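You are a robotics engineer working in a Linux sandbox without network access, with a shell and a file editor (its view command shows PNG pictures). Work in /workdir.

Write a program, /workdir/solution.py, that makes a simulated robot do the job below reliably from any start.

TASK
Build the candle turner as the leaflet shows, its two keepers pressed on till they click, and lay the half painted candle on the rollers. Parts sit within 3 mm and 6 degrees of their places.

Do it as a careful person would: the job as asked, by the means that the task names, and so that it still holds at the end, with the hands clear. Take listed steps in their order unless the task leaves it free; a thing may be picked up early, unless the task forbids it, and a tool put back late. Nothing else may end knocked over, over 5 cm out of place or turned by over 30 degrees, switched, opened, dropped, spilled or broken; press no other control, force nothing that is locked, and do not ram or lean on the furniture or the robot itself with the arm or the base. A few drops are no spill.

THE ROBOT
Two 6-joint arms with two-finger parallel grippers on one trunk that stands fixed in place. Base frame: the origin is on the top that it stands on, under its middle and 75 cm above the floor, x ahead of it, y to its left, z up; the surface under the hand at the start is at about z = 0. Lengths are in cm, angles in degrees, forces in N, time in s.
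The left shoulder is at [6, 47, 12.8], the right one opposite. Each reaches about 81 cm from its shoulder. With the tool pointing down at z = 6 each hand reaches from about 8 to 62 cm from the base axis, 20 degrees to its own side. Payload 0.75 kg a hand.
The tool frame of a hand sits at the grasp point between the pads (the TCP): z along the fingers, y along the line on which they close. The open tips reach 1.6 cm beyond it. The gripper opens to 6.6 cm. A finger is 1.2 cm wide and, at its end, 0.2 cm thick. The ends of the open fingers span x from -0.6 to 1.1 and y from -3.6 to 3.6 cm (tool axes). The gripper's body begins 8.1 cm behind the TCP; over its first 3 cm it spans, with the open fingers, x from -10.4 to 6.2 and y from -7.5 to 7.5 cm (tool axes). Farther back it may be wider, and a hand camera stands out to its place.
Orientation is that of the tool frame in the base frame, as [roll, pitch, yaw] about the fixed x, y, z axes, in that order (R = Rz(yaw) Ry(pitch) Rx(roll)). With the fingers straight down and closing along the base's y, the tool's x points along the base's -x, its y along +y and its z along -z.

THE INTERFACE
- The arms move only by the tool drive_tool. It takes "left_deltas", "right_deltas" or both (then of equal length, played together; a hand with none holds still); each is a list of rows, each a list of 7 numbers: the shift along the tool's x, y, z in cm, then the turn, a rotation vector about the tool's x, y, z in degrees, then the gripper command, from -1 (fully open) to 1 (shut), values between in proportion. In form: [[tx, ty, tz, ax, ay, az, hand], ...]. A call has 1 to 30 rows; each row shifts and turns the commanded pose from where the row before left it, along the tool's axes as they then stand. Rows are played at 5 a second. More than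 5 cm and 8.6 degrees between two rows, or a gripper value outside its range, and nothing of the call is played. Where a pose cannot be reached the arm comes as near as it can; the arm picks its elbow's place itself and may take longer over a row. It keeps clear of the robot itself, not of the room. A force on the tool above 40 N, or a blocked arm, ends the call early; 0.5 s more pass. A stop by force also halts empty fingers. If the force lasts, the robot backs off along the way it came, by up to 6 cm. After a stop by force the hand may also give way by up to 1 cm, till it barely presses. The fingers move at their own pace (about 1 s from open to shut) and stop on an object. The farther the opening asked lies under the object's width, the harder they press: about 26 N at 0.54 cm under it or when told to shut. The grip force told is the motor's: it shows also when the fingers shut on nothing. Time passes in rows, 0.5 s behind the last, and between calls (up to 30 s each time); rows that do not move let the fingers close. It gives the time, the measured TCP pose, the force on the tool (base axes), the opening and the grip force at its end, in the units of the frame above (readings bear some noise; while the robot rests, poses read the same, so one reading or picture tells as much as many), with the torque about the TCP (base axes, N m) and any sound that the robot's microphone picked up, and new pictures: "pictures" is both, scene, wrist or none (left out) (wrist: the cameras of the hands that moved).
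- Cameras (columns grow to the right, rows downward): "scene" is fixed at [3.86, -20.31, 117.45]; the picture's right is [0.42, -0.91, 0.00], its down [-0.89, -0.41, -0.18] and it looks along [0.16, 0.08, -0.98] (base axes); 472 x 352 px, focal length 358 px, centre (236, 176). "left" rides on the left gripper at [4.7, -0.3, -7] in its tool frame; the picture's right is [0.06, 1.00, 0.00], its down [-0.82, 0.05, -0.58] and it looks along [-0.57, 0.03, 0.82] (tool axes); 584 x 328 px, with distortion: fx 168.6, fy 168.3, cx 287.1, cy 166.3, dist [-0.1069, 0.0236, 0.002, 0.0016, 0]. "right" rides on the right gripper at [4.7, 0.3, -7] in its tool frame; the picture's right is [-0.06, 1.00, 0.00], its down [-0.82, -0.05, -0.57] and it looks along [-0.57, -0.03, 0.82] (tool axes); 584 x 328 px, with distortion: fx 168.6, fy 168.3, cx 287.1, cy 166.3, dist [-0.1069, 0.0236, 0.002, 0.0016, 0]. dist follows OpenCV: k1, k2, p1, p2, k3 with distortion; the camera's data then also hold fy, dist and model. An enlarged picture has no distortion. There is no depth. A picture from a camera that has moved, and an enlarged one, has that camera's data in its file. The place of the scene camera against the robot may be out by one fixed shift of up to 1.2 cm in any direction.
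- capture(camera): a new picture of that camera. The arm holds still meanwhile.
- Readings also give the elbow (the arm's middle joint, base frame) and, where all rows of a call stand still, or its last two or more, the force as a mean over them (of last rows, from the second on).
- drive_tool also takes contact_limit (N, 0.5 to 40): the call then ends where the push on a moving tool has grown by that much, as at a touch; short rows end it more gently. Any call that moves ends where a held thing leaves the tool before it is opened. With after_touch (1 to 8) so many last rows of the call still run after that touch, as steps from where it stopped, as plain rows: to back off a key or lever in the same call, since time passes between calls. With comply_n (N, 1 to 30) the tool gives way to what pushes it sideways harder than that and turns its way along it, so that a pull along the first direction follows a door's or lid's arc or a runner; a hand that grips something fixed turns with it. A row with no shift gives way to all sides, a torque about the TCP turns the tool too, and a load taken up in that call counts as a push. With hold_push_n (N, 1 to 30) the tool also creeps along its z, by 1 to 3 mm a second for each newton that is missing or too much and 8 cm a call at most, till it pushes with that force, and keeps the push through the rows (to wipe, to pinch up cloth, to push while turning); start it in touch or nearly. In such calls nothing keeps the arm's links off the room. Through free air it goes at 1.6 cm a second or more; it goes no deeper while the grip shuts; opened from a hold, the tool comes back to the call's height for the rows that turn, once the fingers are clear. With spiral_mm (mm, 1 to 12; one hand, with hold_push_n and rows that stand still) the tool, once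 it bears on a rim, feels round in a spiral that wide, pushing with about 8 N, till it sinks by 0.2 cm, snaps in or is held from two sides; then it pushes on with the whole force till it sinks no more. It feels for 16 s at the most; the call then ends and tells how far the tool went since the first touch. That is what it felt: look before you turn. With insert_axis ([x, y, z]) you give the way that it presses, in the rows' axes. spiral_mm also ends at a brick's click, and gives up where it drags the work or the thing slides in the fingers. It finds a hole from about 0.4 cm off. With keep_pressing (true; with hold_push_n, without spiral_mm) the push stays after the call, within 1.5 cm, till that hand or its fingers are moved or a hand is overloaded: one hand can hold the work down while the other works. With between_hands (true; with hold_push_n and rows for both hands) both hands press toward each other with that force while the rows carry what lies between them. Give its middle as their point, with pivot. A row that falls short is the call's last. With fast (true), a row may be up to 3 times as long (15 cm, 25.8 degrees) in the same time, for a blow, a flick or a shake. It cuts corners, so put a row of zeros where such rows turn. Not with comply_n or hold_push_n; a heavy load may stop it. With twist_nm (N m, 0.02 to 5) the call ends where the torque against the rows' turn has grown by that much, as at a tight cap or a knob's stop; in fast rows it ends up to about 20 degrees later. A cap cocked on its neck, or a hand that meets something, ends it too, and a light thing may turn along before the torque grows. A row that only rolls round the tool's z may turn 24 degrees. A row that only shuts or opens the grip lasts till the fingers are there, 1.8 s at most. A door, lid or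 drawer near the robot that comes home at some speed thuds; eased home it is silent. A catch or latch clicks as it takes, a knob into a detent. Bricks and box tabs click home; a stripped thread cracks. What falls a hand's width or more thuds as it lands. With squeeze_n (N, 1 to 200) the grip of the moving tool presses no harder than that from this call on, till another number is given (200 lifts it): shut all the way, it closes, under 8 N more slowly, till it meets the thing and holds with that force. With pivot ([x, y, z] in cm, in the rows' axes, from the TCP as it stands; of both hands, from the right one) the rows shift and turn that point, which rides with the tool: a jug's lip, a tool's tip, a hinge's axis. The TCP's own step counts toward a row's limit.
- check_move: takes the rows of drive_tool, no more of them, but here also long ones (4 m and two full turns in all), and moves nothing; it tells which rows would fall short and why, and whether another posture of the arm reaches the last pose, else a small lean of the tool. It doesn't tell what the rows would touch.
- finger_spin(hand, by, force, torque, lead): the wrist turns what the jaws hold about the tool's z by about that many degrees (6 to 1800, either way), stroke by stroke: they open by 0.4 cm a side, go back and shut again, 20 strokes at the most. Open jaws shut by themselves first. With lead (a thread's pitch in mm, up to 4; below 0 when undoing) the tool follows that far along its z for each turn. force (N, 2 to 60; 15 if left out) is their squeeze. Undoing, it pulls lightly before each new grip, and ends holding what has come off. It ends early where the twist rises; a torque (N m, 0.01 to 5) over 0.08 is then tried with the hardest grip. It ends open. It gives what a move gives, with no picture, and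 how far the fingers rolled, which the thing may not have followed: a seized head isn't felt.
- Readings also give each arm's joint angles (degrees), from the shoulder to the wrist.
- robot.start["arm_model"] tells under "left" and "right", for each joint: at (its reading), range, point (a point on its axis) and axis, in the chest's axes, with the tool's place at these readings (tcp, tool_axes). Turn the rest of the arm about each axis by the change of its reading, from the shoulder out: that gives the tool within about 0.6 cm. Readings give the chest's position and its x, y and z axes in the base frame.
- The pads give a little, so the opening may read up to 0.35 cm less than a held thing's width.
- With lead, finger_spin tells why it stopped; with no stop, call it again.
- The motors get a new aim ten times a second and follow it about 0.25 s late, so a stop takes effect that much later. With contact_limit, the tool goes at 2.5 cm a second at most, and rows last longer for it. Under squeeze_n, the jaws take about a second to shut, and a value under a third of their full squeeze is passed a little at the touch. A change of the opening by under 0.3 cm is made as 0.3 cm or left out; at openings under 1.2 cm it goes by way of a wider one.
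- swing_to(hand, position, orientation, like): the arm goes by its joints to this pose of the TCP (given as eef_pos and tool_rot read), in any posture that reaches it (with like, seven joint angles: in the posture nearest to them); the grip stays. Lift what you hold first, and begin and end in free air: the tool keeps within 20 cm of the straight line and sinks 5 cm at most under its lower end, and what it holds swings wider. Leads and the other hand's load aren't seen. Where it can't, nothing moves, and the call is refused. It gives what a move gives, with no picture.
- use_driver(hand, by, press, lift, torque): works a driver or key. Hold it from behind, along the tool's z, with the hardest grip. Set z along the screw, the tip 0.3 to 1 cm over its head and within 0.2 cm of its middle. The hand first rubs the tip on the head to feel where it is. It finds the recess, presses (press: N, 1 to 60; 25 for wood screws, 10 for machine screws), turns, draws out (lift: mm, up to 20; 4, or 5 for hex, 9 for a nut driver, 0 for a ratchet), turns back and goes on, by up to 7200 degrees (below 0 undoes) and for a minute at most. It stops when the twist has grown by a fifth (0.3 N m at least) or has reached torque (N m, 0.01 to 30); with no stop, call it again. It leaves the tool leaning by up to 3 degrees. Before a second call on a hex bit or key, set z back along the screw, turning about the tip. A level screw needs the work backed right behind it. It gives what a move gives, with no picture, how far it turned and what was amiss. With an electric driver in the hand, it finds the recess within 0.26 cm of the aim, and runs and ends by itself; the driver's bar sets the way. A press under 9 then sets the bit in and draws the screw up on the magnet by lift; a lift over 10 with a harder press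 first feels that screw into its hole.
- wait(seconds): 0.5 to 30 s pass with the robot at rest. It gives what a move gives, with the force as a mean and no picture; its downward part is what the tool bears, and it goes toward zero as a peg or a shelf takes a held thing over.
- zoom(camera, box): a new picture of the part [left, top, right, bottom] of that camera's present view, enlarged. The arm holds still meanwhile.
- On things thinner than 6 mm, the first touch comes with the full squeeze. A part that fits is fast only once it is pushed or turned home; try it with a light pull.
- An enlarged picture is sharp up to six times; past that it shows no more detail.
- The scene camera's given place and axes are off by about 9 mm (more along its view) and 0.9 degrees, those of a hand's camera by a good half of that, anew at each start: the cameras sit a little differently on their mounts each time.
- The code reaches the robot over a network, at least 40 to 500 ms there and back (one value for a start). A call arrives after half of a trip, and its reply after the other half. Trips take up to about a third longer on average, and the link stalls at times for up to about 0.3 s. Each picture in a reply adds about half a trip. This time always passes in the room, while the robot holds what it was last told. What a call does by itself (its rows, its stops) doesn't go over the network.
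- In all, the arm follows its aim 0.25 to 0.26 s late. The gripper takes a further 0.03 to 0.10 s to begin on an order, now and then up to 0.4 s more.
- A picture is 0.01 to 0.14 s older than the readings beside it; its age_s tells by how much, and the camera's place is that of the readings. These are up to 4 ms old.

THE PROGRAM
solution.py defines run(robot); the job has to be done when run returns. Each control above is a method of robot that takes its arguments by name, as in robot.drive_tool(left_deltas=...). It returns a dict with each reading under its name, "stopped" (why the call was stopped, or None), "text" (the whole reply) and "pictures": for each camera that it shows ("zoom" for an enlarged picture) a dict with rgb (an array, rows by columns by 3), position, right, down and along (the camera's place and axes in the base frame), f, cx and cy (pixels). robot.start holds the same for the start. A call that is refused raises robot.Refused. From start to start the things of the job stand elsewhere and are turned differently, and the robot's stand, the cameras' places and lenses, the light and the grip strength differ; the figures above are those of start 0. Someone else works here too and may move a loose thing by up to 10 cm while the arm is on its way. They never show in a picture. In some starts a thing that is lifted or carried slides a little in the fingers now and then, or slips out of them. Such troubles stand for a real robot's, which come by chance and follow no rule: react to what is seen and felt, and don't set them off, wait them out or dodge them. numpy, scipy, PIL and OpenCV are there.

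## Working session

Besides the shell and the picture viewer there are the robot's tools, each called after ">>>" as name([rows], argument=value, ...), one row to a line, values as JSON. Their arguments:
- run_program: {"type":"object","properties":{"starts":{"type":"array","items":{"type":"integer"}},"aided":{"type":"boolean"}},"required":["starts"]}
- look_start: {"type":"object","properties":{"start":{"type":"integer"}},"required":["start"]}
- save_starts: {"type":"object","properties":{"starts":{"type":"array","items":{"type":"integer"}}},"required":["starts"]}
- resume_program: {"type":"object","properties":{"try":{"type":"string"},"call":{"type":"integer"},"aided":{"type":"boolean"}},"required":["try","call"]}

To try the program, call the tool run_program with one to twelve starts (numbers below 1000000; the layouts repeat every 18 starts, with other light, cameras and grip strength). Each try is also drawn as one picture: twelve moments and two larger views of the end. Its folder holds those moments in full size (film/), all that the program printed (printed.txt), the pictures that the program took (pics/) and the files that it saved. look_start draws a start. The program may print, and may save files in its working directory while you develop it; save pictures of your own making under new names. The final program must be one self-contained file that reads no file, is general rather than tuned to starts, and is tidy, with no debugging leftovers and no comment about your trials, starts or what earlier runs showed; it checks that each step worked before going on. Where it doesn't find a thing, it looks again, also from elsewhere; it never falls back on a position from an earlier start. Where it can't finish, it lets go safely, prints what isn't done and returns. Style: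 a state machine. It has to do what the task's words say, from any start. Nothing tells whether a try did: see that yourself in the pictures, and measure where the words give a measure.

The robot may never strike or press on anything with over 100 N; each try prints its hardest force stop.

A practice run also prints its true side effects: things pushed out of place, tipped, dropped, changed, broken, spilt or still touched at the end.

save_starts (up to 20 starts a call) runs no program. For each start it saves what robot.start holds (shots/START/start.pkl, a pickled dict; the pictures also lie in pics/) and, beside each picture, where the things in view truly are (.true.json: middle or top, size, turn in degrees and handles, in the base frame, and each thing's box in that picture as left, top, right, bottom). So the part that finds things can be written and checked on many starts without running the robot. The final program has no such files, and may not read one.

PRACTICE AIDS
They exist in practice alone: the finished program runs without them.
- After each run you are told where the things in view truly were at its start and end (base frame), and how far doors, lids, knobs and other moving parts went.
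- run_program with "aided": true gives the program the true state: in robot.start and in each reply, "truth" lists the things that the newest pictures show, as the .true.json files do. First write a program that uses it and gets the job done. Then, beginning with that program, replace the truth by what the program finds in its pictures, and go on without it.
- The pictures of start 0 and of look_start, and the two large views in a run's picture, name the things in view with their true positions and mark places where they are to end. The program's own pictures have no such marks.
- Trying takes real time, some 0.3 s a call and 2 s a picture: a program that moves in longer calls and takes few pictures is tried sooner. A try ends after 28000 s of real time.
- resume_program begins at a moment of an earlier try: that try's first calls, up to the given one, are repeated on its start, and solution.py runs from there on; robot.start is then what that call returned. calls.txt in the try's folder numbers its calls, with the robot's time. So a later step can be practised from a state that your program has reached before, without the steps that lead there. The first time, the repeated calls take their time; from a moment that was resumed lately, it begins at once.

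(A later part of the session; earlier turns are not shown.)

```bash
cd /workdir && cat src/a_head.py src/b_solids.py src/c_models.py
```

```text
"""Builds the candle turner: posts, rollers, keepers, hand rest, lacquer pot, candle.

Every part and the kit board are known as solid models. Pictures are matched to these
models, which tells where the cameras, the fingers and the parts truly are. A state
machine fetches one part after the other, steers it over its seat by sight, presses it
home and checks the result before it goes on. Lengths are in cm, forces in N.
"""
import functools
import itertools

import cv2
import numpy as np
from scipy.optimize import linprog
from scipy.spatial.transform import Rotation

# ----------------------------------------------------------------------------- poses

EX, EY, EZ = np.eye(3)
RAD = np.pi / 180


def unit(v):
    return np.asarray(v, float) / (np.linalg.norm(v) + 1e-12)


def turn(axis, degrees):
    return Rotation.from_rotvec(unit(axis) * degrees * RAD).as_matrix()


def rotvec(R):
    return Rotation.from_matrix(R[:3, :3]).as_rotvec()


def pose(p=(0, 0, 0), R=None):
    T = np.eye(4)
    T[:3, 3] = p
    if R is not None:
        T[:3, :3] = R
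    return T


def inv(T):
    return pose(-T[:3, :3].T @ T[:3, 3], T[:3, :3].T)


def apply(T, points):
    return np.asarray(points, float) @ T[:3, :3].T + T[:3, 3]


def shifted(T, d):
    return pose(T[:3, 3] + d, T[:3, :3])


def nudged(T, step, pivot):
    """T shifted by step[:3] and turned by step[3:] about pivot, both in outer axes."""
    R = Rotation.from_rotvec(step[3:]).as_matrix()
    return pose(R @ (T[:3, 3] - pivot) + pivot + step[:3], R @ T[:3, :3])


def gap(A, B, at=(0, 0, 0)):
    """The shift of the point `at` and the turn that take pose B to pose A."""
    return np.r_[apply(A, at) - apply(B, at), rotvec(A[:3, :3] @ B[:3, :3].T)]


def angle(A, B):
    return np.linalg.norm(rotvec(A[:3, :3] @ B[:3, :3].T)) / RAD


def blend(A, B, t):
    return nudged(A, gap(B, A) * t, A[:3, 3])


# ----------------------------------------------------------------------------- solids

# Materials: their RGB in the shade, in plain light and in glare, and how much their hue varies.
MATERIALS = {
    "unknown": ((0, 0, 0), (128, 128, 128), (255, 255, 255), 1.0),
    "light": ((100, 100, 100), (160, 160, 160), (255, 255, 255), 1.0),
    "mat": ((58, 66, 78), (105, 122, 144), (140, 160, 187), 0.035),
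    "table": ((90, 65, 43), (186, 144, 101), (247, 205, 156), 0.06),
    "wood": ((72, 53, 35), (227, 181, 128), (253, 244, 192), 0.07),
    "walnut": ((42, 27, 18), (119, 83, 61), (163, 121, 97), 0.06),
    "felt": ((66, 68, 55), (134, 144, 125), (190, 198, 179), 0.035),
    "pink": ((85, 35, 47), (222, 93, 125), (253, 175, 205), 0.11),
    "lid": ((150, 138, 127), (235, 232, 227), (255, 255, 255), 0.04),
    "wax": ((135, 128, 128), (228, 221, 220), (255, 255, 255), 0.04),
    "mint": ((112, 148, 141), (188, 237, 229), (238, 255, 255), 0.055),
    "grey": ((52, 52, 53), (160, 160, 162), (200, 201, 203), 0.035),
    "rubber": ((30, 29, 29), (66, 65, 65), (92, 90, 90), 0.04),
    "steel": ((95, 85, 77), (177, 169, 166), (255, 255, 255), 0.09),
    "finger": ((12, 11, 11), (41, 39, 37), (100, 96, 94), 0.06),
}
MATERIAL = {name: i for i, name in enumerate(MATERIALS)}


def tones(rgb):
    """Log brightness and two log colour ratios."""
    v = np.log(np.asarray(rgb, np.float32) + 8)
    return np.stack([v.mean(-1), v[..., 0] - v[..., 1], v[..., 1] - v[..., 2]], -1)


def ramp(shades):
    """For each hundredth of log brightness: how unusual it is for a material, and the hue there."""
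    level, t = np.arange(600) / 100, tones(shades)
    beyond = np.abs(level - np.clip(level, t[0, 0], t[2, 0])) / 0.12
    return np.c_[np.interp(level, t[:, 0], (1.2, 0, 1.0)) + beyond,
                 np.interp(level, t[:, 0], t[:, 1]), np.interp(level, t[:, 0], t[:, 2])]


TONE = tones([m[1] for m in MATERIALS.values()])
RAMP = np.array([ramp(m[:3]) for m in MATERIALS.values()], np.float32)
SPREAD = np.array([m[3] for m in MATERIALS.values()], np.float32)


class Solid:
    """A convex piece along one axis: one outline or two for its ends, or a middle and two radii."""

    def __init__(self, material, axis, ends, outline, radii=None, cut=False, lines=True):
        self.material, self.cut, self.lines = MATERIAL[material], cut, lines
        self.ends, self.radii = ends, radii
        self.frame = np.roll(np.eye(3), -axis - 1, axis=0)
        outline = np.asarray(outline, float)
        if radii is None:
            rings = outline if outline.ndim == 3 else [outline, outline]
        else:
            self.middle = outline
            a = np.arange(20) * np.pi / 10
            rings = [outline + 1.006 * r * np.c_[np.cos(a), np.sin(a)] for r in radii]
        low, high = (np.c_[r, np.full(len(r), e)] @ self.frame for r, e in zip(rings, ends))
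        self.corners = np.r_[low, high]
        self.centre = self.corners.mean(0)
        self.size = np.linalg.norm(self.corners - self.centre, axis=1).max()
        sides = np.cross(np.roll(low, -1, 0) - low, high - low)
        sides /= np.linalg.norm(sides, axis=1)[:, None]
        sides *= np.sign(((low - self.centre) * sides).sum(1))[:, None]
        self.normals = np.r_[sides, [-self.frame[2], self.frame[2]]]
        self.offsets = np.r_[(sides * low).sum(1), -ends[0], ends[1]]
        self.segments = (np.r_[low, high, low], np.r_[np.roll(low, -1, 0), np.roll(high, -1, 0), high])

    def span(self, origin, rays):
        """Where rays enter and leave the piece, and through which faces."""
        slope = rays @ self.normals.T
        slope[np.abs(slope) < 1e-9] = 1e-9
        t = (self.offsets - self.normals @ origin) / slope
        enter, leave = np.where(slope < 0, t, -np.inf), np.where(slope > 0, t, np.inf)
        i, j, k = enter.argmax(1), leave.argmin(1), np.arange(len(rays))
        return enter[k, i], leave[k, j], self.normals[i], self.normals[j]

    def edges(self, eye):
        """The straight stretches (starts, ends) that may show as lines from `eye`."""
        if self.radii is None:
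            return self.segments
        (a0, a1), (r0, r1) = self.ends, self.radii
        e = self.frame @ eye - [*self.middle, 0]
        reach = (r0 + (r1 - r0) * (e[2] - a0) / (a1 - a0)) / (np.hypot(e[0], e[1]) + 1e-9)
        limb = np.arctan2(e[1], e[0]) + np.arccos(np.clip(reach, -1, 1)) * np.array([-1, 1])
        n = 32 if max(r0, r1) > 0.6 else 12
        a, w = np.arange(n) * 2 * np.pi / n, np.pi / n

        def ring(r, at, a):
            return np.c_[self.middle + r * np.c_[np.cos(a), np.sin(a)], np.full(len(a), at)] @ self.frame

        s = 1 + w * w / 3
        return (np.r_[ring(r0, a0, limb), ring(r0 * s, a0, a - w), ring(r1 * s, a1, a - w)],
                np.r_[ring(r1, a1, limb), ring(r0 * s, a0, a + w), ring(r1 * s, a1, a + w)])


def block(material, x, y, z, **options):
    (x0, x1), (y0, y1) = sorted(x), sorted(y)
    return Solid(material, 2, z, [(x0, y0), (x1, y0), (x1, y1), (x0, y1)], **options)


def rod(material, axis, ends, radius, middle=(0, 0), end_radius=None, **options):
    radii = (radius, radius if end_radius is None else end_radius)
    if ends[0] > ends[1]:
        ends, radii = ends[::-1], radii[::-1]
    return Solid(material, axis, ends, middle, radii, **options)


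def both(half, about=0.0):
    return about - half, about + half


class Shape:
    """Solids, of which the first may have others cut out of it."""

    def __init__(self, *solids):
        self.solids = solids
        self.filled = [s for s in solids if not s.cut]
        self.cuts = [s for s in solids if s.cut]
        self.corners = np.concatenate([s.corners for s in self.filled])
        self.low, self.high = self.corners.min(0), self.corners.max(0)
        self.centre = (self.low + self.high) / 2
        self.size = np.linalg.norm(self.corners - self.centre, axis=1).max()

    def trace(self, origin, rays):
        """Depth, material, normal and hollowness of what each unit ray meets first."""
        n = len(rays)
        depth, material = np.full(n, np.inf), np.zeros(n, int)
        normal, hollow = np.zeros((n, 3)), np.zeros(n, bool)
        for s in self.filled:
            k = rays_near(origin, rays, s.centre, s.size)
            if not len(k):
                continue
            t, out, face, _ = s.span(origin, rays[k])
            inside = np.zeros(len(k), bool)
            if s is self.filled[0] and self.cuts:
                spans = [c.span(origin, rays[k]) for c in self.cuts]
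                for t0, t1, _, wall in spans + spans:
                    m = (t0 <= t + 1e-4) & (t < t1)
                    t[m], face[m], inside[m] = t1[m], -wall[m], True
            m = (t < out) & (t > 0) & (t < depth[k])
            k = k[m]
            depth[k], material[k], normal[k], hollow[k] = t[m], s.material, face[m], inside[m]
        return depth, material, normal, hollow

    def distance(self, points):
        """How far points lie outside the shape, at least; negative inside."""
        return np.min([(points @ s.normals.T - s.offsets).max(1) for s in self.filled], axis=0)

    def surface(self, spacing):
        """Points spread over the outside, with their normals and materials."""
        found = []
        for axis, side in itertools.product(range(3), (-1, 1)):
            counts = np.ceil((self.high - self.low) / spacing).astype(int)
            counts[axis] = 1
            ticks = [a + (b - a) * (np.arange(n) + 0.5) / n for a, b, n in zip(self.low, self.high, counts)]
            eye = self.centre + np.eye(3)[axis] * side * 1000
            rays = np.stack(np.meshgrid(*ticks), -1).reshape(-1, 3) - eye
            rays /= np.linalg.norm(rays, axis=1)[:, None]
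            depth, material, normal, hollow = self.trace(eye, rays)
            k = (np.abs(normal[:, axis]) > 0.69) & ~hollow
            found.append((eye + rays[k] * depth[k, None], normal[k], material[k]))
        return [np.concatenate(v) for v in zip(*found)]


def rays_near(origin, rays, centre, size):
    d = centre - origin
    along = rays @ d
    return np.flatnonzero((d @ d - along ** 2 < size ** 2) & (along > -size))


class Body:
    """A shape at a pose."""

    def __init__(self, shape, T):
        self.shape, self.T = shape, T

    @property
    def centre(self):
        return apply(self.T, self.shape.centre)


def clearance(points, bodies):
    """How near the points come to any of the bodies."""
    return min(b.shape.distance(apply(inv(b.T), points)).min() for b in bodies)


def trace(bodies, origin, rays):
    """For unit rays: depth, index of the body (-1 for none), material, normal, hollowness."""
    n = len(rays)
    depth, which, material = np.full(n, np.inf), np.full(n, -1), np.zeros(n, int)
    normal, hollow = np.zeros((n, 3)), np.zeros(n, bool)
    for i, b in enumerate(bodies):
        k = rays_near(origin, rays, b.centre, b.shape.size)
        if len(k):
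            R = b.T[:3, :3]
            t, mat, face, inside = b.shape.trace((origin - b.T[:3, 3]) @ R, rays[k] @ R)
            m = t < depth[k]
            k = k[m]
            depth[k], which[k], material[k], normal[k], hollow[k] = t[m], i, mat[m], face[m] @ R.T, inside[m]
    return depth, which, material, normal, hollow


# ----------------------------------------------------------------------------- the kit

# The kit's frame lies on the table under the middle of the turner's base: x away from the
# robot, y to its left. Posts and keepers are long in their x, the other parts in their y.
BOARD_TOP, BASE_TOP, SOCKET_FLOOR = 0.9, 2.7, 1.5
BOARD_X, BOARD_Y = both(17, 0.5), both(38)
SIDES = (-1, 1)


def pin(x, y, foot, top, radius):
    return [rod("steel", 2, (foot, top - radius / 3), radius, (x, y)),
            rod("steel", 2, (top - radius / 3, top), radius, (x, y), radius * 0.68)]


def rack(marks, y, floor, top):
    """A bar whose teeth and notches take turns between the marks."""
    return [block("wood", marks[i:i + 2], both(0.4, y), (BOARD_TOP, floor if i % 2 else top))
            for i in range(len(marks) - 1)]


def base_shape():
    """The turner's base with its well, its slots and its pins."""
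    solids = [block("wood", both(6), both(11.2), (BOARD_TOP, BASE_TOP)),
              rod("wood", 2, (SOCKET_FLOOR, BASE_TOP), 1.55, (-4, -8.8), cut=True)]
    for s in SIDES:
        solids += [block("wood", both(2.83, 1.5), both(0.73, 8.5 * s), (SOCKET_FLOOR, BASE_TOP), cut=True),
                   *pin(-4, 2.5 + 5.5 * s, BASE_TOP, 4.3, 0.4)]
    return Shape(*solids)


def board_shape():
    """The board with its holders, and the table with the leaflet and the towel."""
    solids = [block("mat", both(16.93, 0.5), both(37.93), (BOARD_TOP - 0.01, BOARD_TOP)),
              block("table", BOARD_X, BOARD_Y, (0, BOARD_TOP - 0.01), lines=False),
              block("table", (-45, 38), (-41, 90), (-1, 0), lines=False),
              Solid("unknown", 1, both(21.5), [(0, 19.2), (26.5, 38.4), (26.5, 40), (0, 40)], lines=False),
              block("unknown", (-9, 17), (44, 80), (0, 0.3), lines=False)]
    for s in SIDES:
        solids += [*rack((-11.8, -11, -9, -5, -3, -2.2), 24 + 5 * s, 2.1, 2.9),
                   *rack((-6, -5.15, -2.85, -2), -22.75 + 3.25 * s, 1.65, 2.6)]
        for t in SIDES:
            solids += [block("wood", (4.1 * s, 6.9 * s), (11.3 * t, 12.1 * t), (BOARD_TOP, 1.4)),
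                       block("wood", (6.1 * s, 6.9 * s), (9.3 * t, 11.3 * t), (BOARD_TOP, 1.4)),
                       block("wood", (3, 7), (17.5 * s + 0.8 * t, 17.5 * s + 1.4 * t), (BOARD_TOP, 1.7))]
    return Shape(*solids)


def post_shape():
    solids = [block("wood", both(2.8), both(0.7), (0, 6.1))]
    for s in SIDES:
        notch = [(4.75, -0.15), (4.97, -0.325), (6.1, -0.325), (6.1, 0.325), (4.97, 0.325), (4.75, 0.15)]
        mouth = [(5.85, -0.325), (6.1, -0.46), (6.1, 0.46), (5.85, 0.325)]
        solids += [Solid("wood", 1, both(0.7), np.array(o) + [0, 1.1 * s], cut=True) for o in (notch, mouth)]
        solids += pin(2.2 * s, 0, 6.1, 6.9, 0.25)
    return Shape(*solids)


def roller_shape(material, knob):
    solids = [rod(material, 1, both(7.2), 0.9), rod("steel", 1, both(7.6), 0.42),
              rod("steel", 1, (-9.9 if knob else -9.4, 9.4), 0.27)]
    return Shape(*solids, *[rod("pink", 1, (-11.2, -9.9), 1.4)] * knob)


class Kind:
    """A sort of part.

    grips: where it may be pinched, as (point, closing axis, width, drawback).
    stances: the axes that may point up when it lies about, each with the number of quarter
    turns in the hand that stand it upright. spin: the axis that it is round about.
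    twin: whether a half turn about its upright axis leaves it as it was.
    beds: where the board's holders take it.
    """

    def __init__(self, shape, grips, stances, spin=None, twin=False, beds=()):
        self.shape, self.grips, self.stances, self.spin, self.twin = shape, grips, stances, spin, twin
        self.beds = [pose(p) for p in beds]
        self.points, self.normals, self.materials = shape.surface(0.5)
        k = np.random.default_rng(0).permutation(len(self.points))[:120]
        self.marks = self.points[k], self.normals[k], self.materials[k]
        self.hull = np.r_[self.points[k], shape.corners[::3]]

    def tidy(self, T):
        """Takes out the turn about a round part's axis, which cannot be told."""
        if self.spin is None or abs(T[2, :3] @ self.spin) > 0.9:
            return T
        axis = T[:3, :3] @ self.spin
        x = unit(np.cross(axis, EZ))
        return pose(T[:3, 3], np.c_[x, axis, np.cross(x, axis)] if self.spin[1] else np.c_[x, np.cross(axis, x), axis])

    def turns(self, T):
        """The quarter turns that the part needs when it lies at T."""
        up = T[2, :3]
        return max(self.stances, key=lambda s: np.r_[np.abs(up[:2]), up[2]] @ s[0])[1]

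    def hypotheses(self, tumbled):
        """The upward axes to look for."""
        return [up for up, turns in self.stances if turns == 0 or tumbled or self.spin is EZ and turns == 1]

    def alike(self, T):
        """The poses at which the part fills the same space as at T."""
        angles = range(0, 360, 15) if self.spin is EZ else (0, 180) if self.twin else (0,)
        return [T @ pose(R=turn(EZ, a)) for a in angles]


def round_grips(width, middle):
    return [((0, middle + y, -0.15), EX, width, 0.3 * abs(y)) for y in (0, -1.5, 1.5, -3, 3)]


def flat_grips(width, height):
    return [((x, 0, height), EY, width, 1.5 * abs(x)) for x in (0, -1.8, 1.8)]


BOARD, BASE = board_shape(), base_shape()
POST = Kind(post_shape(), [*flat_grips(1.4, 3.2), ((0, 0, 3.2), EX, 5.6, 3)],
            [(EZ, 0), (EY, 1), (EX, 1)], twin=True, beds=[(5, 17.5 * s, BOARD_TOP) for s in SIDES])
PLAIN_ROLLER = Kind(roller_shape("grey", False), round_grips(1.8, 0), [(EZ, 0)], spin=EY, twin=True,
                    beds=[(-4, 24, 3)])
DRIVE_ROLLER = Kind(roller_shape("rubber", True), round_grips(1.8, -0.5), [(EZ, 0)], spin=EY, beds=[(-10, 24.5, 3)])
KEEPER = Kind(Shape(block("walnut", both(2.9), both(0.8), (0, 1.6))),
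              [*flat_grips(1.6, 0.9), ((0, 0, 0.9), EX, 5.8, 3), ((0, 0, 0.8), EZ, 1.6, 1)],
              [(EZ, 0), (EY, 1), (EX, 1), (-EZ, 2)], twin=True)
REST = Kind(Shape(block("walnut", both(1.1), both(7), (0, 1.8)), block("felt", both(1.1), both(7), (1.8, 3))),
            [((0, y, 1.2), EX, 2.2, 0.4 * abs(y)) for y in (0, -2, 2)] + [((0, 0, 1.5), EZ, 3.0, 0)],
            [(EZ, 0), (EY, 1), (EX, 2), (-EZ, 2)], twin=True)
POT = Kind(Shape(rod("pink", 2, (0, 2.7), 1.5), rod("lid", 2, (2.7, 3.6), 1.6)),
           [((0, 0, 2.0), turn(EZ, a) @ EX, 3.0, 0) for a in range(0, 180, 15)] + [((0, 0, 1.8), EZ, 3.6, 1)],
           [(EZ, 0), (EY, 1), (-EZ, 2)], spin=EZ)
CANDLE = Kind(Shape(rod("mint", 1, (1.9, 7.1), 1.1), rod("wax", 1, (-3.5, 1.9), 1.1),
                    rod("wax", 1, (-3.5, -4.7), 1.1, end_radius=0.92),
                    rod("wax", 1, (-4.7, -6.2), 0.92, end_radius=0.16), rod("wax", 1, (-6.2, -7.1), 0.12)),
              round_grips(2.2, 0.7), [(EZ, 0)], spin=EY, beds=[(-4, -24.6, 2.75)])


class Step:
    """One seat to fill, given in the base's frame.

    The part may first touch `entry` above its seat, and is let go `drop` above it. Before
    that it is looked at `aside` from there, where both it and the seat show well. A part that stays
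    behind is pushed with the force `firm`, and from the try `feel` on it may feel round for
    the way in. A part that clicks goes `on` the part of an earlier step.
    """

    def __init__(self, name, kind, seat, entry, aside=(0, 0), drop=0.0, firm=0, feel=np.inf, on=None):
        self.name, self.kind, self.seat, self.entry = name, kind, pose(seat), entry
        self.aside, self.drop, self.firm, self.feel, self.on = np.r_[aside, 0], drop, firm, feel, on
        self.part, self.clicked = None, False
        self.tries = self.presses = self.setbacks = 0


def leaflet():
    """The steps in the leaflet's order; the base is in its place already."""
    posts = [Step(side + " post", POST, (1.5, y, SOCKET_FLOOR), 1.2, (0, 0.65 * y), feel=4)
             for side, y in (("right", -8.5), ("left", 8.5))]
    return [*posts,
            Step("drive roller", DRIVE_ROLLER, (0.4, 0, 6.55), 1.5, drop=0.1),
            Step("plain roller", PLAIN_ROLLER, (2.6, 0, 6.55), 1.5, drop=0.8),
            Step("right keeper", KEEPER, (1.5, -8.5, 7.6), 0.7, (0, -3), firm=5, feel=2, on=posts[0]),
            Step("left keeper", KEEPER, (1.5, 8.5, 7.6), 0.7, (0, 3), firm=5, feel=2, on=posts[1]),
            Step("hand rest", REST, (-4, 2.5, BASE_TOP), 1.55, firm=6, feel=1),
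            Step("lacquer pot", POT, (-4, -8.8, SOCKET_FLOOR), 1.2, feel=1),
            Step("candle", CANDLE, (1.5, -0.25, 8.22), 0.5, drop=0.05)]


# ----------------------------------------------------------------------------- the robot's shape

OPEN = 6.6
PINCH, TIP = np.array([0.37, 0, 1.3]), np.array([0.37, 0, 1.6])
STAND = Shape(rod("unknown", 2, (0, 3), 6, lines=False), rod("unknown", 2, (3, 30), 3, lines=False),
              *[rod("unknown", 2, (0, height), radius, (6, 47 * s), lines=False)
                for height, radius in ((2, 11), (8.5, 7.3), (18, 5.5)) for s in SIDES])
PALM = Shape(block("finger", both(3), both(7.5), (-12, -8.1)), block("finger", both(3.5), both(4), (-22, -12)),
             block("finger", (3, 6.4), both(2), (-10, -6.3)),
             block("finger", (-10.4, -3), both(4.5), (-13, -8.1))).surface(1.6)[0]
BACKDROP = Shape(block("light", both(200), both(200), (10, 11), lines=False))


def finger_shape(opening):
    """Both fingers in the tool's frame."""
    def ring(s, x0, x1, y0, y1):
        y0, y1 = s * (0.505 * opening + y0), s * (0.505 * opening + y1)
        return [(x0, y0), (x1, y0), (x1, y1), (x0, y1)]

    tips = [Solid("finger", 2, (-2.4, 1.6), [ring(s, -1.66, 1.65, 0.41, 1.86), ring(s, -0.14, 0.89, -0.01, 0.06)])
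            for s in SIDES]
    roots = [Solid("finger", 2, (-8.1, -2.4), [ring(s, -3.2, 3.4, 0.6, 3.6), ring(s, -1.8, 2.0, 0.35, 2.3)],
                   lines=False) for s in SIDES]
    return Shape(*tips, *roots)


@functools.lru_cache(maxsize=256)
def finger_points(*openings):
    """Points along the fingers' edges, closest together at the tips."""
    solids = [s for opening in openings for s in finger_shape(opening).solids]
    t = (1 - np.linspace(0, 1, 6) ** 1.7)[:, None, None]
    return np.concatenate([(s.corners[:4] * (1 - t) + s.corners[4:] * t).reshape(-1, 3) for s in solids])
```

```bash
cd /workdir && cat src/h_search.py src/i_plan.py src/g_scene.py; cat tmp/tail_drop.py
```

```text
# ----------------------------------------------------------------------------- finding parts


def stance_pose(up, yaw=0.0):
    """A pose in which the part's axis `up` points upward."""
    R = np.eye(3) if up[2] > 0.5 else turn(EX, 180) if up[2] < -0.5 else turn(np.cross(up, EZ), 90)
    return pose(R=turn(EZ, yaw) @ R)


class Ground:
    """The height of whatever a part could lie on."""

    LOW, HIGH, CELL = np.array([-38.0, -42.0]), np.array([24.0, 52.0]), 0.25

    def __init__(self, bodies, under=None):
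        x, y = (np.arange(a, b, self.CELL) + self.CELL / 2 for a, b in zip(self.LOW, self.HIGH))
        eye = np.array([0, 0, 1e4])
        rays = np.stack(np.meshgrid(x, y, 0.0, indexing="ij"), -1).reshape(-1, 3) - eye
        rays /= np.linalg.norm(rays, axis=1)[:, None]
        height = eye[2] + np.minimum(trace(bodies, eye, rays)[0], 2e4) * rays[:, 2]
        self.height = np.maximum(height.reshape(len(x), len(y)), 0 if under is None else under.height)

    def below(self, points):
        k = np.clip(((points[..., :2] - self.LOW) / self.CELL).astype(int), 0, np.array(self.height.shape) - 1)
        return self.height[k[..., 0], k[..., 1]]

    def covers(self, points):
        return ((points[..., :2] > self.LOW) & (points[..., :2] < self.HIGH)).all(-1)

    def settle(self, kind, T):
        """The pose in which a part comes to rest when it is let down from about T."""
        T = kind.tidy(T)
        for bed in kind.beds:
            d = (T[:3, 3] - bed[:3, 3]) * [1, 0 if kind.spin is EY and abs(T[1, 3] - bed[1, 3]) < 3 else 1, 1]
            if np.linalg.norm(d) < 0.7 and min(T[2, 2], abs(T[0, 0])) > 0.98:
                return pose([*T[:2, 3], bed[2, 3]], turn(EZ, np.arctan2(T[1, 0], T[0, 0]) / RAD))
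        points = apply(T, kind.points[kind.normals @ T[2, :3] < -0.65])
        middle = apply(T, kind.points.mean(0))
        d = points - middle
        rise = self.below(points) - points[:, 2]
        tilt = (0, 0) if kind.spin is EZ and abs(T[2, 2]) < 0.5 else (-0.4, 0.4)
        ahead = unit(T[:3, 1] * [1, 1, 0]) if kind.spin is EY else EX
        side = np.cross(EZ, ahead)
        rest = linprog([1, 0, 0], -np.c_[np.ones(len(d)), d @ ahead, d @ side], -rise,
                       bounds=[(None, None), tilt, (0, 0) if kind.spin is EY else tilt])
        lift, a, b = rest.x
        return nudged(T, np.r_[0, 0, lift, b * ahead - a * side], middle)


class Evidence:
    """For each spot of a view: how much likelier each material is than what is expected there."""

    STEP = 3

    def __init__(self, view, bodies):
        self.view = view
        pixels, size = pixel_grid(view, self.STEP)
        self.rays = view.rays(pixels)
        depth, _, material, _, _ = trace(bodies + view.riders, view.eye, self.rays)
        tone = tones(view.colours(pixels))
        like = np.stack([view.likeness(tone, m).reshape(size) for m in range(len(MATERIALS))])
        material = material.reshape(size)
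        near = np.stack([cv2.dilate(np.uint8(material == m), np.ones((3, 3))) for m in range(len(MATERIALS))])
        self.odds = np.log((like + 0.02) / ((like * near).max(0) + 0.02)).astype(np.float32).clip(-2, 2.5)
        self.depth = depth.reshape(size)

    def score(self, kind, R, places):
        """The mean odds over the faces that a part would show at each of the places."""
        points, normals, materials = kind.marks
        d = places[:, None] + points @ R.T - self.view.eye
        far = np.linalg.norm(d, axis=-1)
        facing = np.maximum(-(d * (normals @ R.T)).sum(-1) / far, 0)
        pixels = self.view.project(d.reshape(-1, 3) + self.view.eye)[0].reshape(*far.shape, 2)
        u, v = np.moveaxis(np.clip((pixels / self.STEP).astype(int), 0, np.array(self.depth.shape[::-1]) - 1), -1, 0)
        shown = facing * self.view.shows(pixels) * (far < self.depth[v, u] + 0.6)
        return (self.odds[materials, v, u] * shown).sum(1) / (0.7 * shown.sum(1) + 0.3 * facing.sum(1) + 1e-6)

    def cover(self, body):
        """The odds at all the spots that a body would cover."""
        depth, _, material, _, _ = trace([body], self.view.eye, self.rays)
        k = np.flatnonzero(depth < self.depth.ravel())
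        return self.odds.reshape(len(MATERIALS), -1)[material[k], k]

    def guesses(self, kind, ground, stances):
        """Likely poses of a part, as (score, pose)."""
        odds = self.odds[np.unique(kind.materials)].max(0)
        odds = cv2.blur(odds, (3, 3)).ravel()
        k = np.flatnonzero((odds > 0.35) & np.isfinite(self.depth.ravel()) & (self.rays[:, 2] < -0.2))
        k = k[np.argsort(-odds[k])]
        found = [(self.score(kind, np.eye(3), T[None, :3, 3])[0] + 0.5, T) for T in kind.beds]
        for up in stances:
            half = np.abs(up) @ (kind.shape.high - kind.shape.low) / 2
            seeds = self.view.eye + self.rays[k] * (self.depth.ravel()[k] + half / self.rays[k, 2])[:, None]
            seeds = seeds[ground.covers(seeds)]
            seeds = seeds[np.sort(np.unique(np.round(seeds[:, :2] / 0.5), axis=0, return_index=True)[1])][:700]
            if not len(seeds):
                continue
            even = kind.twin and abs(up[2]) > 0.5
            step = 360 if kind.spin is EZ and up[2] else 7.5 if kind.shape.size > 6 else 15
            for yaw in np.arange(0, 180 if even else 360, step):
                R = stance_pose(up, yaw)[:3, :3]
                places = seeds - R @ kind.shape.centre
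                under = kind.points[kind.normals @ up < -0.85] @ R.T
                places[:, 2] = (ground.below(places[:, None] + under) - under[:, 2]).max(1)
                score = self.score(kind, R, places)
                found += [(score[i] - 0.15 * (up[2] < 0.5), pose(places[i], R)) for i in np.argsort(-score)[:3]]
        return found


def refine(kind, T, views, bodies, ground, spread=0.6):
    """Fits a part that lies near T to the views. Gives its pose and the share of its lines found.

    The part is taken to rest on the ground, unless it fits clearly better otherwise.
    """
    def fit_from(T, sideways, upward, tilt):
        body = Body(kind.shape, T)
        scale = max(v.f / np.linalg.norm(v.eye - body.centre) for v in views)
        reach = [r for r in (28, 14) if r < 3 * sideways * scale] + [7, 4]
        fit = match(views, [body], bodies, [sideways, sideways, upward, tilt * RAD, tilt * RAD, 0.15 * sideways],
                    body.centre, reach=reach)
        fit.T = kind.tidy(fit.move @ T)
        return fit

    rough = fit_from(ground.settle(kind, T), spread, 0.1, 2)
    fits = [fit_from(ground.settle(kind, rough.T), 0.2, 0.02, 0.5)]
    if fits[0].found < 0.8:
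        fits += [fit_from(start, spread, 0.3, 5) for start in (rough.T, T)]
    fit = prefer(fits, 0.08)
    return fit.T, fit.found * min(fit.count / 20, 1)


def search(kind, views, bodies, ground, stances, misses):
    """The pose that fits best of all in the views, or None, and how well it fits.

    Places near two of the earlier misses are left out.
    """
    evidence = [Evidence(v, bodies) for v in views]
    guesses = sorted((g for e in evidence for g in e.guesses(kind, ground, stances)), key=lambda g: -g[0])
    tried, best = [], (None, 0.0)
    for score, T in guesses:
        if score < 0.25 or len(tried) == 5:
            break
        middle = apply(T, kind.shape.centre)
        taken = clearance(middle[None], bodies) < -0.3 or sum(np.linalg.norm(middle - p) < 2 for p in misses) > 1
        if taken or any(np.linalg.norm(middle - p) < 2.5 and up @ T[2, :3] > 0.5 for p, up in tried):
            continue
        tried.append((middle, T[2, :3]))
        seen = [e for e in evidence if e.view.shows(e.view.project(middle)[0][0])]
        if seen:
            T, found = refine(kind, T, [e.view for e in seen], bodies, ground)
            score = max(e.score(kind, T[:3, :3], T[None, :3, 3])[0] for e in seen) - 0.15 * (T[2, 2] < 0.5)
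            if found > 0.35 and found * score > best[1] and clearance(apply(T, [kind.shape.centre]), bodies) > -0.3:
                best = (T, found * score)
    return best


# ----------------------------------------------------------------------------- planning a grasp


class Hold:
    """A way to hold a part: `grip` is its pose in the tool's frame."""

    def __init__(self, arm, grip, axis, width, cost):
        self.arm, self.grip, self.axis, self.width, self.cost = arm, grip, axis, width, cost
        self.opening = None

    def tool_for(self, T):
        return T @ inv(self.grip)


def strain(arm, tools):
    """How awkward poses of the tool are for an arm; infinite if it can't work there."""
    above = tools.copy()
    above[..., 2, 3] += 7
    margin = np.minimum(arm.margin(tools), arm.margin(above) + 5)
    tilt = np.arccos(np.clip(-tools[..., 2, 2], -1, 1)) / RAD
    roll = arm.links.joints(inv(arm.stand) @ tools)[..., 5]
    cost = (tilt / 30) ** 2 + (np.maximum(25 - margin, 0) / 15) ** 2 + 0.04 * roll ** 2
    return np.where((margin > 4) & (tilt < 58) & (np.abs(tools[..., 2, 1]) < 0.35), cost, np.inf)


def room_for(tool, openings, bodies, load):
    """Whether a hand can come down to a pose round its load, with its fingers at any of the openings."""
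    lifts = np.array([0, 1, 2.5, 5])[:, None, None] * EZ
    fingers = (apply(tool, finger_points(*openings)) + lifts).reshape(-1, 3)
    return clearance(fingers, bodies) > 0.1 and clearance(apply(tool, PALM), [*bodies, load]) > 0.6


def holds(kind, T, arms):
    """All ways in which the arms could pinch a part that lies at T."""
    for (point, axis, width, drawback), side in itertools.product(kind.grips, SIDES):
        y = side * T[:3, :3] @ axis
        if abs(y[2]) < 0.33:
            z = unit(y * y[2] - EZ)
            tools = np.array([pose(apply(T, point), np.c_[np.cross(y, z), y, z] @ turn(EY, lean)) @ pose(-PINCH)
                              for lean in np.arange(-52.5, 53, 7.5)])
            for arm in arms:
                for tool, cost in zip(tools, strain(arm, tools)):
                    if cost < np.inf:
                        yield Hold(arm, inv(tool) @ T, axis, width, cost + drawback)


def room_to_open(hold, kind, T, bodies):
    """By how much the fingers can let go of a part at T; 0 if they have no room at all."""
    tool, load = hold.tool_for(T), Body(kind.shape, T)
    spreads = [s for s in (1.6, 1.2, 0.8, 0.1) if hold.width + s <= OPEN]
    return next((s for s in spreads if room_for(tool, [hold.width + s], bodies, load)), 0)


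def opening_for(hold, kind, T, bodies):
    """The opening with which the fingers come down round a part at T and nothing else; 0 if there is none."""
    tool, load = hold.tool_for(T), Body(kind.shape, T)
    openings = (min(hold.width + extra, OPEN) for extra in (1.8, 1.2, 0.7))
    opening = next((o for o in openings if room_for(tool, np.linspace(hold.width, o, 3), bodies, load)), 0)
    return opening if opening and hold.arm.reaches(tool) else 0


def transfers(kind, T, targets, drawbacks, arms, bodies, release):
    """The ways to take a part from T to one of the targets, as (cost, hold, target), best first."""
    options = list(holds(kind, T, arms))
    if not options or not len(targets):
        return
    targets = np.array(targets)
    costs = np.array([h.cost + drawbacks + strain(h.arm, h.tool_for(targets)) for h in options])
    for _ in range(1000):
        i, j = np.unravel_index(costs.argmin(), costs.shape)
        cost, hold, target = costs[i, j], options[i], targets[j]
        if cost == np.inf:
            return
        costs[i, j] = np.inf
        if hold.opening is None:
            hold.opening = opening_for(hold, kind, T, bodies)
        if not hold.opening:
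            costs[i] = np.inf
        elif (room_to_open(hold, kind, shifted(target, release * EZ), bodies)
              and hold.arm.reaches(hold.tool_for(target))):
            yield cost, hold, target


def resting_places(kind, T, turns, bodies, arm):
    """Poses on clear parts of the board that are so many quarter turns from upright, and their drawbacks."""
    ups = [up for up, n in kind.stances if n == turns]
    raised = [Body(Shape(*[s for s in b.shape.filled if s.corners[:, 2].max() > 1 or b.shape is not BOARD]), b.T)
              for b in bodies]
    targets = [S for bed in kind.beds for S in kind.alike(bed)
               if kind.spin is EY and clearance(apply(bed, kind.hull), [b for b in bodies if b.shape is not BOARD]) > 1]
    drawbacks = [-2.0] * len(targets)
    for x, y in itertools.product(np.arange(-13, 15, 3.0), np.arange(-34, 35, 3.0)):
        spot = np.array([x, y, BOARD_TOP])
        room = clearance(spot[None] + 0.2 * EZ, raised)
        ease = strain(arm, tool_pose(spot + 3 * EZ)[None])[0]
        if room < 3.5 or ease == np.inf or np.linalg.norm(spot - arm.shoulder) < 25:
            continue
        for up, yaw in itertools.product(ups, range(0, 360, 360 if kind.spin is EZ and turns != 1 else 30)):
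            S = stance_pose(up, yaw)
            S = shifted(S, spot - apply(S, kind.shape.centre) * [1, 1, 0] - apply(S, kind.shape.corners).min(0) * EZ)
            if room > kind.shape.size + 1.5 or clearance(apply(S, kind.hull), raised) > 1.5:
                more = kind.alike(S) if up[2] < 0.5 or kind.spin is EZ else [S]
                targets += more
                drawbacks += [ease + 4 / room + np.linalg.norm(spot - T[:3, 3]) / 40
                              + max(abs(x - 0.5) - 11, 0) / 3] * len(more)
    return targets, np.array(drawbacks)


def plan(step, T, arms, bodies):
    """How to move a part on from T: (hold, target, whether that is its seat), or None.

    The right hand does the fitting. A part that it can't take well as it lies is first set
    down at a better place.
    """
    kind, fitter = step.kind, arms["right"]

    def direct(T):
        seats = kind.alike(step.seat)
        return next(transfers(kind, T, seats, 0, [fitter], bodies, step.drop + 0.2), (np.inf, None, None))

    def relays(T, turns):
        return transfers(kind, T, *resting_places(kind, T, turns, bodies, fitter), arms.values(), bodies, 0.1)

    turns = kind.turns(T)
    cost, hold, seat = (np.inf, None, None) if turns else direct(T)
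    good = 1.0 if step.on else 4.0
    if cost > good:
        for _, relay, place in itertools.islice(relays(T, max(turns - 1, 0)), 25):
            if turns > 1 or direct(place)[0] < min(cost - 0.5, 2 * good):
                return relay, place, False
    if turns:
        for _, relay, place in itertools.islice(relays(T, turns), 10):
            if next(relays(place, turns - 1), None):
                return relay, place, False
    return (hold, seat, True) if hold else None


# ----------------------------------------------------------------------------- the scene camera


def balance(view, bodies):
    """Sets the view's colour cast from the blue mat, where enough of that shows."""
    pixels, _ = pixel_grid(view, 16)
    on_mat = trace(bodies + view.riders, view.eye, view.rays(pixels))[2] == MATERIAL["mat"]
    tone = tones(view.colours(pixels[on_mat])) - TONE[MATERIAL["mat"]]
    tone = tone[(np.abs(tone) < [0.5, 0.13, 0.11]).all(1)]
    if len(tone) > 30:
        view.cast = 0.8 * np.median(tone[:, 1:], axis=0)
    return view.cast


def find_board(view):
    """The kit's pose in the view's frame, roughly: where a board would cover the most blue."""
    x, y = np.meshgrid(np.arange(-10, 90, 0.5), np.arange(-85, 85, 0.5), indexing="ij")
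    pixels = view.project(np.stack([x, y, np.full_like(x, BOARD_TOP)], -1).reshape(-1, 3))[0]
    tone = tones(view.colours(pixels))
    blue = (np.abs(tone - TONE[MATERIAL["mat"]]) < [0.6, 0.13, 0.11]).all(1)
    bare = (tone[:, 1] > 0.12) & (tone[:, 2] > 0.15)
    vote = ((blue - 1.0 * bare) * view.shows(pixels)).reshape(x.shape).astype(np.float32)
    best = (-np.inf, None)
    for yaw in range(-20, 21, 2):
        stamp = np.zeros((171, 171), np.float32)
        cv2.fillConvexPoly(stamp, np.int32(np.round(cv2.boxPoints(((85, 85), (152, 68), -yaw)))), 1.0)
        score = cv2.filter2D(vote, -1, stamp, borderType=cv2.BORDER_CONSTANT)
        i = np.unravel_index(score.argmax(), score.shape)
        if score[i] > best[0]:
            best = (score[i], pose((x[i], y[i], 0), turn(EZ, yaw)) @ pose((-np.mean(BOARD_X), 0, 0)))
    return best[1]


class SceneCamera:
    """The fixed camera; T is its pose in the kit's frame once that is found."""

    def __init__(self, robot):
        self.robot = robot
        self.frame = View(robot.start["pictures"]["scene"])
        self.given, self.cast = self.frame.T.copy(), np.zeros(2)

    def picture(self, zoom=1.0, at=(0, 0, 0)):
        half = self.frame.size / zoom / 2
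        middle = np.clip(self.frame.project(at)[0][0], half, self.frame.size - half)
        box = [int(round(v)) for v in (*(middle - half), *(middle + half))]
        view = View(self.robot.zoom(camera="scene", box=box)["pictures"]["zoom"], self.frame.T)
        view.cast = self.cast
        return view

    def zoom_for(self, width, at):
        """The enlargement at which the picture's height spans `width` round a point."""
        far = np.linalg.norm(self.frame.eye - at)
        return float(np.clip(self.frame.size[1] * far / self.frame.f / width, 1, 6))

    def find_kit(self, kit):
        """Finds the kit's pose in the robot's frame, or None, and the camera's own in the kit's."""
        view = self.picture()
        self.frame.T = view.T = inv(find_board(view)) @ self.given
        self.cast = balance(view, kit)
        fit = match([view], kit, [], [1.5, 1.5, 0.5, 0.5 * RAD, 0.5 * RAD, 2 * RAD], np.zeros(3), True)
        self.frame.T = inv(fit.move) @ view.T
        views = [self.picture(self.zoom_for(42, p), p) for p in np.array([[0, y, 1] for y in (-22, 0, 22)])]
        fit = match(views, kit, [], [0.5, 0.5, 0.5, 0.5 * RAD, 0.5 * RAD, RAD], np.zeros(3), True, (10, 6, 4))
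        self.frame.T = inv(fit.move) @ self.frame.T
        if fit.found < 0.3:
            return None
        T = self.given @ inv(self.frame.T)
        return pose(T[:3, 3] * [1, 1, 0], turn(EZ, rotvec(T)[2] / RAD))



_dice=[None];_dropped=set();P_DROP=0.3
_tr=Builder.travel
def _t(s,goal):
    if _dice[0] is None: _dice[0]=np.random.default_rng(int(_T[0].start['pictures']['scene']['rgb'].sum())+SEED)
    if s.holding and s.step.name not in _dropped:
        _dropped.add(s.step.name)
        if _dice[0].random()<P_DROP:
            f=_dice[0].choice([0,0.25,0.5,0.75]);a=s.arm.tool
            if f: _tr(s,shifted(blend(a,goal,f),(max(a[2,3],goal[2,3])-blend(a,goal,f)[2,3]+1.5)*EZ))
            say('DROP',s.step.name,f,pdesc(s.load.T));_ev.append('DROP %s %.2f'%(s.step.name,f))
            s.arm.grip(s.hold.width+1.0,rows=3);s.arm.grip(0,rows=3);s.check_hold()
    return _tr(s,goal)
Builder.travel=_t
SEED=0
```

```bash
cd /workdir && cat tr.sh && cat dev.py && ls runs/024_start74 | head -30 && ls runs/024_start74 | wc -l
```

```text
#!/bin/bash
# tr.sh RUN FROM_PATTERN [LINES]
grep -v " cal " runs/$1/trace.txt | grep -A${3:-25} -m1 -- "$2" | cut -c1-230 | sed 's/  */ /g; s/\[ /[/g; s/ \]/]/g'


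# ---- dev only
import pickle as _pk, time as _time, traceback as _tb, sys as _sys
np.set_printoptions(suppress=True,linewidth=200,precision=2)
_T=[None];_out=[];SNAP=True
def say(*a):
    t=_T[0];_out.append('%3d %4.0f '%(len(t.log)-1,t.t)+' '.join(str(x) for x in a))
class Tap:
    def __init__(s,robot):
        s._r=robot;s.start=robot.start;s.Refused=robot.Refused;s.log=[('start',{},s._strip(robot.start))];s.extra=[];s.t=0
    def _strip(s,r):
        r=dict(r);r['pictures']={k:{a:b for a,b in p.items() if a!='rgb'} for k,p in r.get('pictures',{}).items()};return r
    def __getattr__(s,name):
        f=getattr(s._r,name)
        def call(**k):
            try: r=f(**k)
            except s.Refused as e:
                s.log.append((name,k,str(e)));say('REFUSED',name,e);raise
            s.log.append((name,k,s._strip(r)));s.t=r.get('time_s',s.t)
            if name!='zoom' and brief(r): say('   !',brief(r))
            return r
        return call
    def save(s): _pk.dump((s.log,s.extra),open('log.pkl','wb'));open('trace.txt','w').write('\n'.join(_out)+'\n')
def brief(reply):
    keep=[l for l in reply['text'].split('\n') if not l.startswith(('left_','right_','chest','time_s','left joints','right joints'))]
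    return ' | '.join(keep)
def fmt(d): return '%s %s'%(d[:3].round(2),(d[3:]/RAD).round(1))
def draw(view,targets,others=(),scale=2,img=None,col=(0,255,0)):
    if img is None: img=cv2.resize(view.rgb[:,:,::-1],None,fx=scale,fy=scale,interpolation=cv2.INTER_CUBIC).copy()
    o=Outline(view,targets,others,spacing=4,limit=3000)
    for uv,pl in zip(o.uv,o.plain):
        p=((uv+.5)*scale-.5)*16
        cv2.circle(img,(int(p[0]),int(p[1])),12,(0,255,255) if pl else col,-1,cv2.LINE_AA,4)
    return img
def snap(v,targets,others=(),tag=''):
    if SNAP: cv2.imwrite('ov%03d_%s.jpg'%(len(_T[0].log)-1,tag),draw(v,targets,others,scale=1.5),[1,80])
def _wrap(owner,name):
    def deco(g):
        f=owner[name] if isinstance(owner,dict) else getattr(owner,name)
        def w(*a,**k): return g(f,*a,**k)
        w.__name__=name
        if isinstance(owner,dict): owner[name]=w
        else: setattr(owner,name,w)
    return deco
_last={};_ev=[]
def pdesc(T): return 'None' if T is None else '%s r%s'%(T[:3,3].round(2),(rotvec(T)/RAD).round(0))
for _n in [n for n in 'set_up survey reorient choose find prepare approach grasp set_down put_back bring lay insert check recover finish press review inspect'.split() if hasattr(Builder,n)]:
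    def _g(f,s,_n=_n):
        say('==',_n,s.step.name if s.step else '', 'tries %d'%s.step.tries if s.step and s.step.tries else '');return f(s)
    _wrap(Builder,_n)(_g)
@_wrap(globals(),'match')
def _(f,*a,**k):
    r=f(*a,**k);_last['fit']=r;_last.get('all',[]).append(r);return r
@_wrap(globals(),'plan')
def _(f,step,T,*a):
    r=f(step,T,*a)
    if r: 
        G=r[0].tool_for(T);say('  plan',r[0].arm.side,pdesc(T),'tilt %.0f w%.1f open %.1f'%(np.arccos(-G[2,2])/RAD,r[0].width,r[0].opening),'seat' if r[2] else pdesc(r[1]))
    return r
@_wrap(globals(),'search')
def _(f,kind,*a,**k):
    _last['insearch']=1;r=f(kind,*a,**k);_last['insearch']=0;say('  search',NAMES[kind],'%.2f'%r[1],pdesc(r[0]),vs(kind,r[0]) if r[0] is not None else '');return r
@_wrap(globals(),'refine')
def _(f,kind,T,views,bodies,*a,**k):
    r=f(kind,T,views,bodies,*a,**k)
    if not _last.get('insearch'): say('  refine %.2f'%r[1],fmt(gap(r[0],T,kind.shape.centre)),pdesc(r[0]),vs(kind,r[0]));snap(views[-1],[Body(kind.shape,r[0])],bodies,'refine')
    return r
@_wrap(Arm,'calibrate')
def _(f,s,v,*a,**k):
    T=v.T;r=f(s,v,*a,**k);say('  cal %.2f %d'%(_last['fit'].found,_last['fit'].count),fmt(gap(v.T,T)),'' if v.sure else 'FAILED');return r
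@_wrap(Arm,'find_mount')
def _(f,s):
    T=s.mount;_last['all']=[];r=f(s);say('  mount',r,np.array([x.found for x in _last.pop('all')]),fmt(gap(s.mount,T)));return r
@_wrap(Arm,'move')
def _(f,s,*g,**k):
    r=f(s,*g,**k);say('  move',s.side[0],s.tool[:3,3].round(1),fmt(gap(s.tool,g[-1],PINCH)),'w%.2f'%s.opening,s.force.round(0));return r
@_wrap(Arm,'grip')
def _(f,s,*g,**k):
    r=f(s,*g,**k);say('  grip w%.2f'%s.opening,r[s.side+'_finger_force']);return r
@_wrap(Builder,'feel_load')
def _(f,s,v,*a):
    g=s.hold.grip;r=f(s,v,*a);tool=v.T@inv(s.arm.mount)
    say('  load %.2f'%r,fmt(gap(s.hold.grip,g,apply(inv(g),PINCH))),'vs target',fmt(gap(s.load.T,s.target)),vs(s.part.kind,tool@s.hold.grip))
    dump(s,'load',v,grip=g,after=s.hold.grip,truth=truth(s.part.kind,tool@s.hold.grip),margin=a[0])
    l,v.load=v.load,[];snap(v,[Body(s.part.shape,tool@s.hold.grip)]+s.others(),[],'load');v.load=l;return r
@_wrap(Builder,'find_seat')
def _(f,s,v):
    f(s,v);say('  base %.2f'%_last['fit'].found,fmt(gap(s.base.T,np.eye(4))))
@_wrap(Builder,'find_pins')
def _(f,s,v):
    T=s.target;f(s,v);say('  pins %.2f %d'%(_last['fit'].found,_last['fit'].count),fmt(gap(s.target,T)));snap(v,[s.step.on.part],s.others(),'pins')
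@_wrap(Arm,'push')
def _(f,s,goal,force):
    r=f(s,goal,force);b=_last['b'];say('  pushed',force,fmt(gap(s.tool,goal,TIP)),'load',fmt(gap(b.load.T,b.target)) if b.holding else '',s.force.round(0));return r
NAMES={POST:'end post',PLAIN_ROLLER:'plain roller',DRIVE_ROLLER:'drive roller',KEEPER:'axle keeper',REST:'hand rest',POT:'lacquer pot',CANDLE:'half painted candle'}
def truth(kind,T):
    r=_T[0].log[-1][2];tr=r.get('truth') if isinstance(r,dict) else None
    if tr and _last['b'].step is None and 1: tr=_T[0].start['truth']+tr
    if not tr: return None
    tr=tr if isinstance(tr,list) else tr['things']
    st=_T[0].start['truth'];st=st if isinstance(st,list) else st['things']
    bs=[t for t in tr+st if t['name']=='turner kit board']
    if bs: _last['B']=np.array(bs[0]['centre'])*[1,1,0]-[.5,0,0]
    if 'B' not in _last: return None
    B=_last['B']
    c=apply(T,kind.shape.centre);ts=[t for t in tr if t['name']==NAMES[kind]]
    if not ts: return None
    t=min(ts,key=lambda t:np.linalg.norm(t['centre']-B-c));return dict(t,centre=t['centre']-B)
def vs(kind,T):
    t=truth(kind,T)
    if not t: return ''
    z=apply(T,kind.shape.corners)[:,2]
    return ' ERR %s z%s tilt %s'%((apply(T,kind.shape.centre)-t['centre']).round(2),(np.array([z.min(),z.max()])-t['foot_top_z']).round(1),t['tilt'])
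def dump(s,tag,v,**k):
    _T[0].extra.append(dict(k,tag=tag,call=len(_T[0].log)-1,T=v.T,cast=v.cast,mount=s.arm.mount,opening=s.arm.opening,step=s.steps.index(s.step),part=s.parts.index(s.part),parts=[p.T for p in s.parts],base=s.base.T,stand=s.stand.T,target=s.target,tries=s.step.tries))
@_wrap(Builder,'miss')
def _(f,s,T):
    r=f(s,T);say('  miss %.2f %.2f %.1f'%r,'fit %.2f'%_last['fit'].found,vs(s.part.kind,T));return r
@_wrap(Builder,'retry')
def _(f,s,st,*a):
    if _sys._getframe(2).f_code.co_name!='set_down': _ev.append('%s:%s'%(s.step.name,st.__name__))
    return f(s,st,*a)
@_wrap(Builder,'look')
def _(f,s,*a,**k):
    v=f(s,*a,**k);_last['view']=v
    if s.part is not None: dump(s,'look',v,holding=s.holding)
    return v
def run(robot):
    t=_T[0]=Tap(robot)
    try: _last['b']=Builder(t);_last['b'].run()
    except Exception: say(_tb.format_exc());print(_tb.format_exc()[-600:])
    finally: t.save();print('retries',_ev)
calls.txt
film
film.png
log.pkl
ov023_refine.jpg
ov025_refine.jpg
ov031_load.jpg
ov033_load.jpg
ov038_load.jpg
ov042_load.jpg
ov044_load.jpg
ov051_load.jpg
ov065_refine.jpg
ov067_refine.jpg
ov082_refine.jpg
ov093_refine.jpg
ov103_refine.jpg
ov113_refine.jpg
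ov117_refine.jpg
pics
printed.txt
solution.py
trace.txt
23
```

```bash
cd /workdir && grep -n "DROP" runs/024_start74/trace.txt runs/024_start79/trace.txt runs/024_start82/trace.txt; wc -l runs/024_start{74,79,82}/trace.txt
```

```text
runs/024_start74/trace.txt:106: 72  122 DROP left post 0.25 [ 0.52 13.77  5.03] r[  1.  -0. -15.]
runs/024_start79/trace.txt:38: 30   40 DROP right post 0.5 [  3.12 -15.77   6.26] r[-0. -0.  0.]
runs/024_start82/trace.txt:146: 94  154 DROP drive roller 0.0 [-10.05  24.37   5.15] r[-0.  0.  0.]
runs/024_start82/trace.txt:248:148  229 DROP right keeper 0.5 [  2.07 -20.45  11.67] r[-0.  0. 37.]
runs/024_start82/trace.txt:318:188  287 DROP left keeper 0.5 [-5.37 19.71  4.94] r[  0.  -0. -33.]
  185 runs/024_start74/trace.txt
  188 runs/024_start79/trace.txt
  670 runs/024_start82/trace.txt
 1043 total
```

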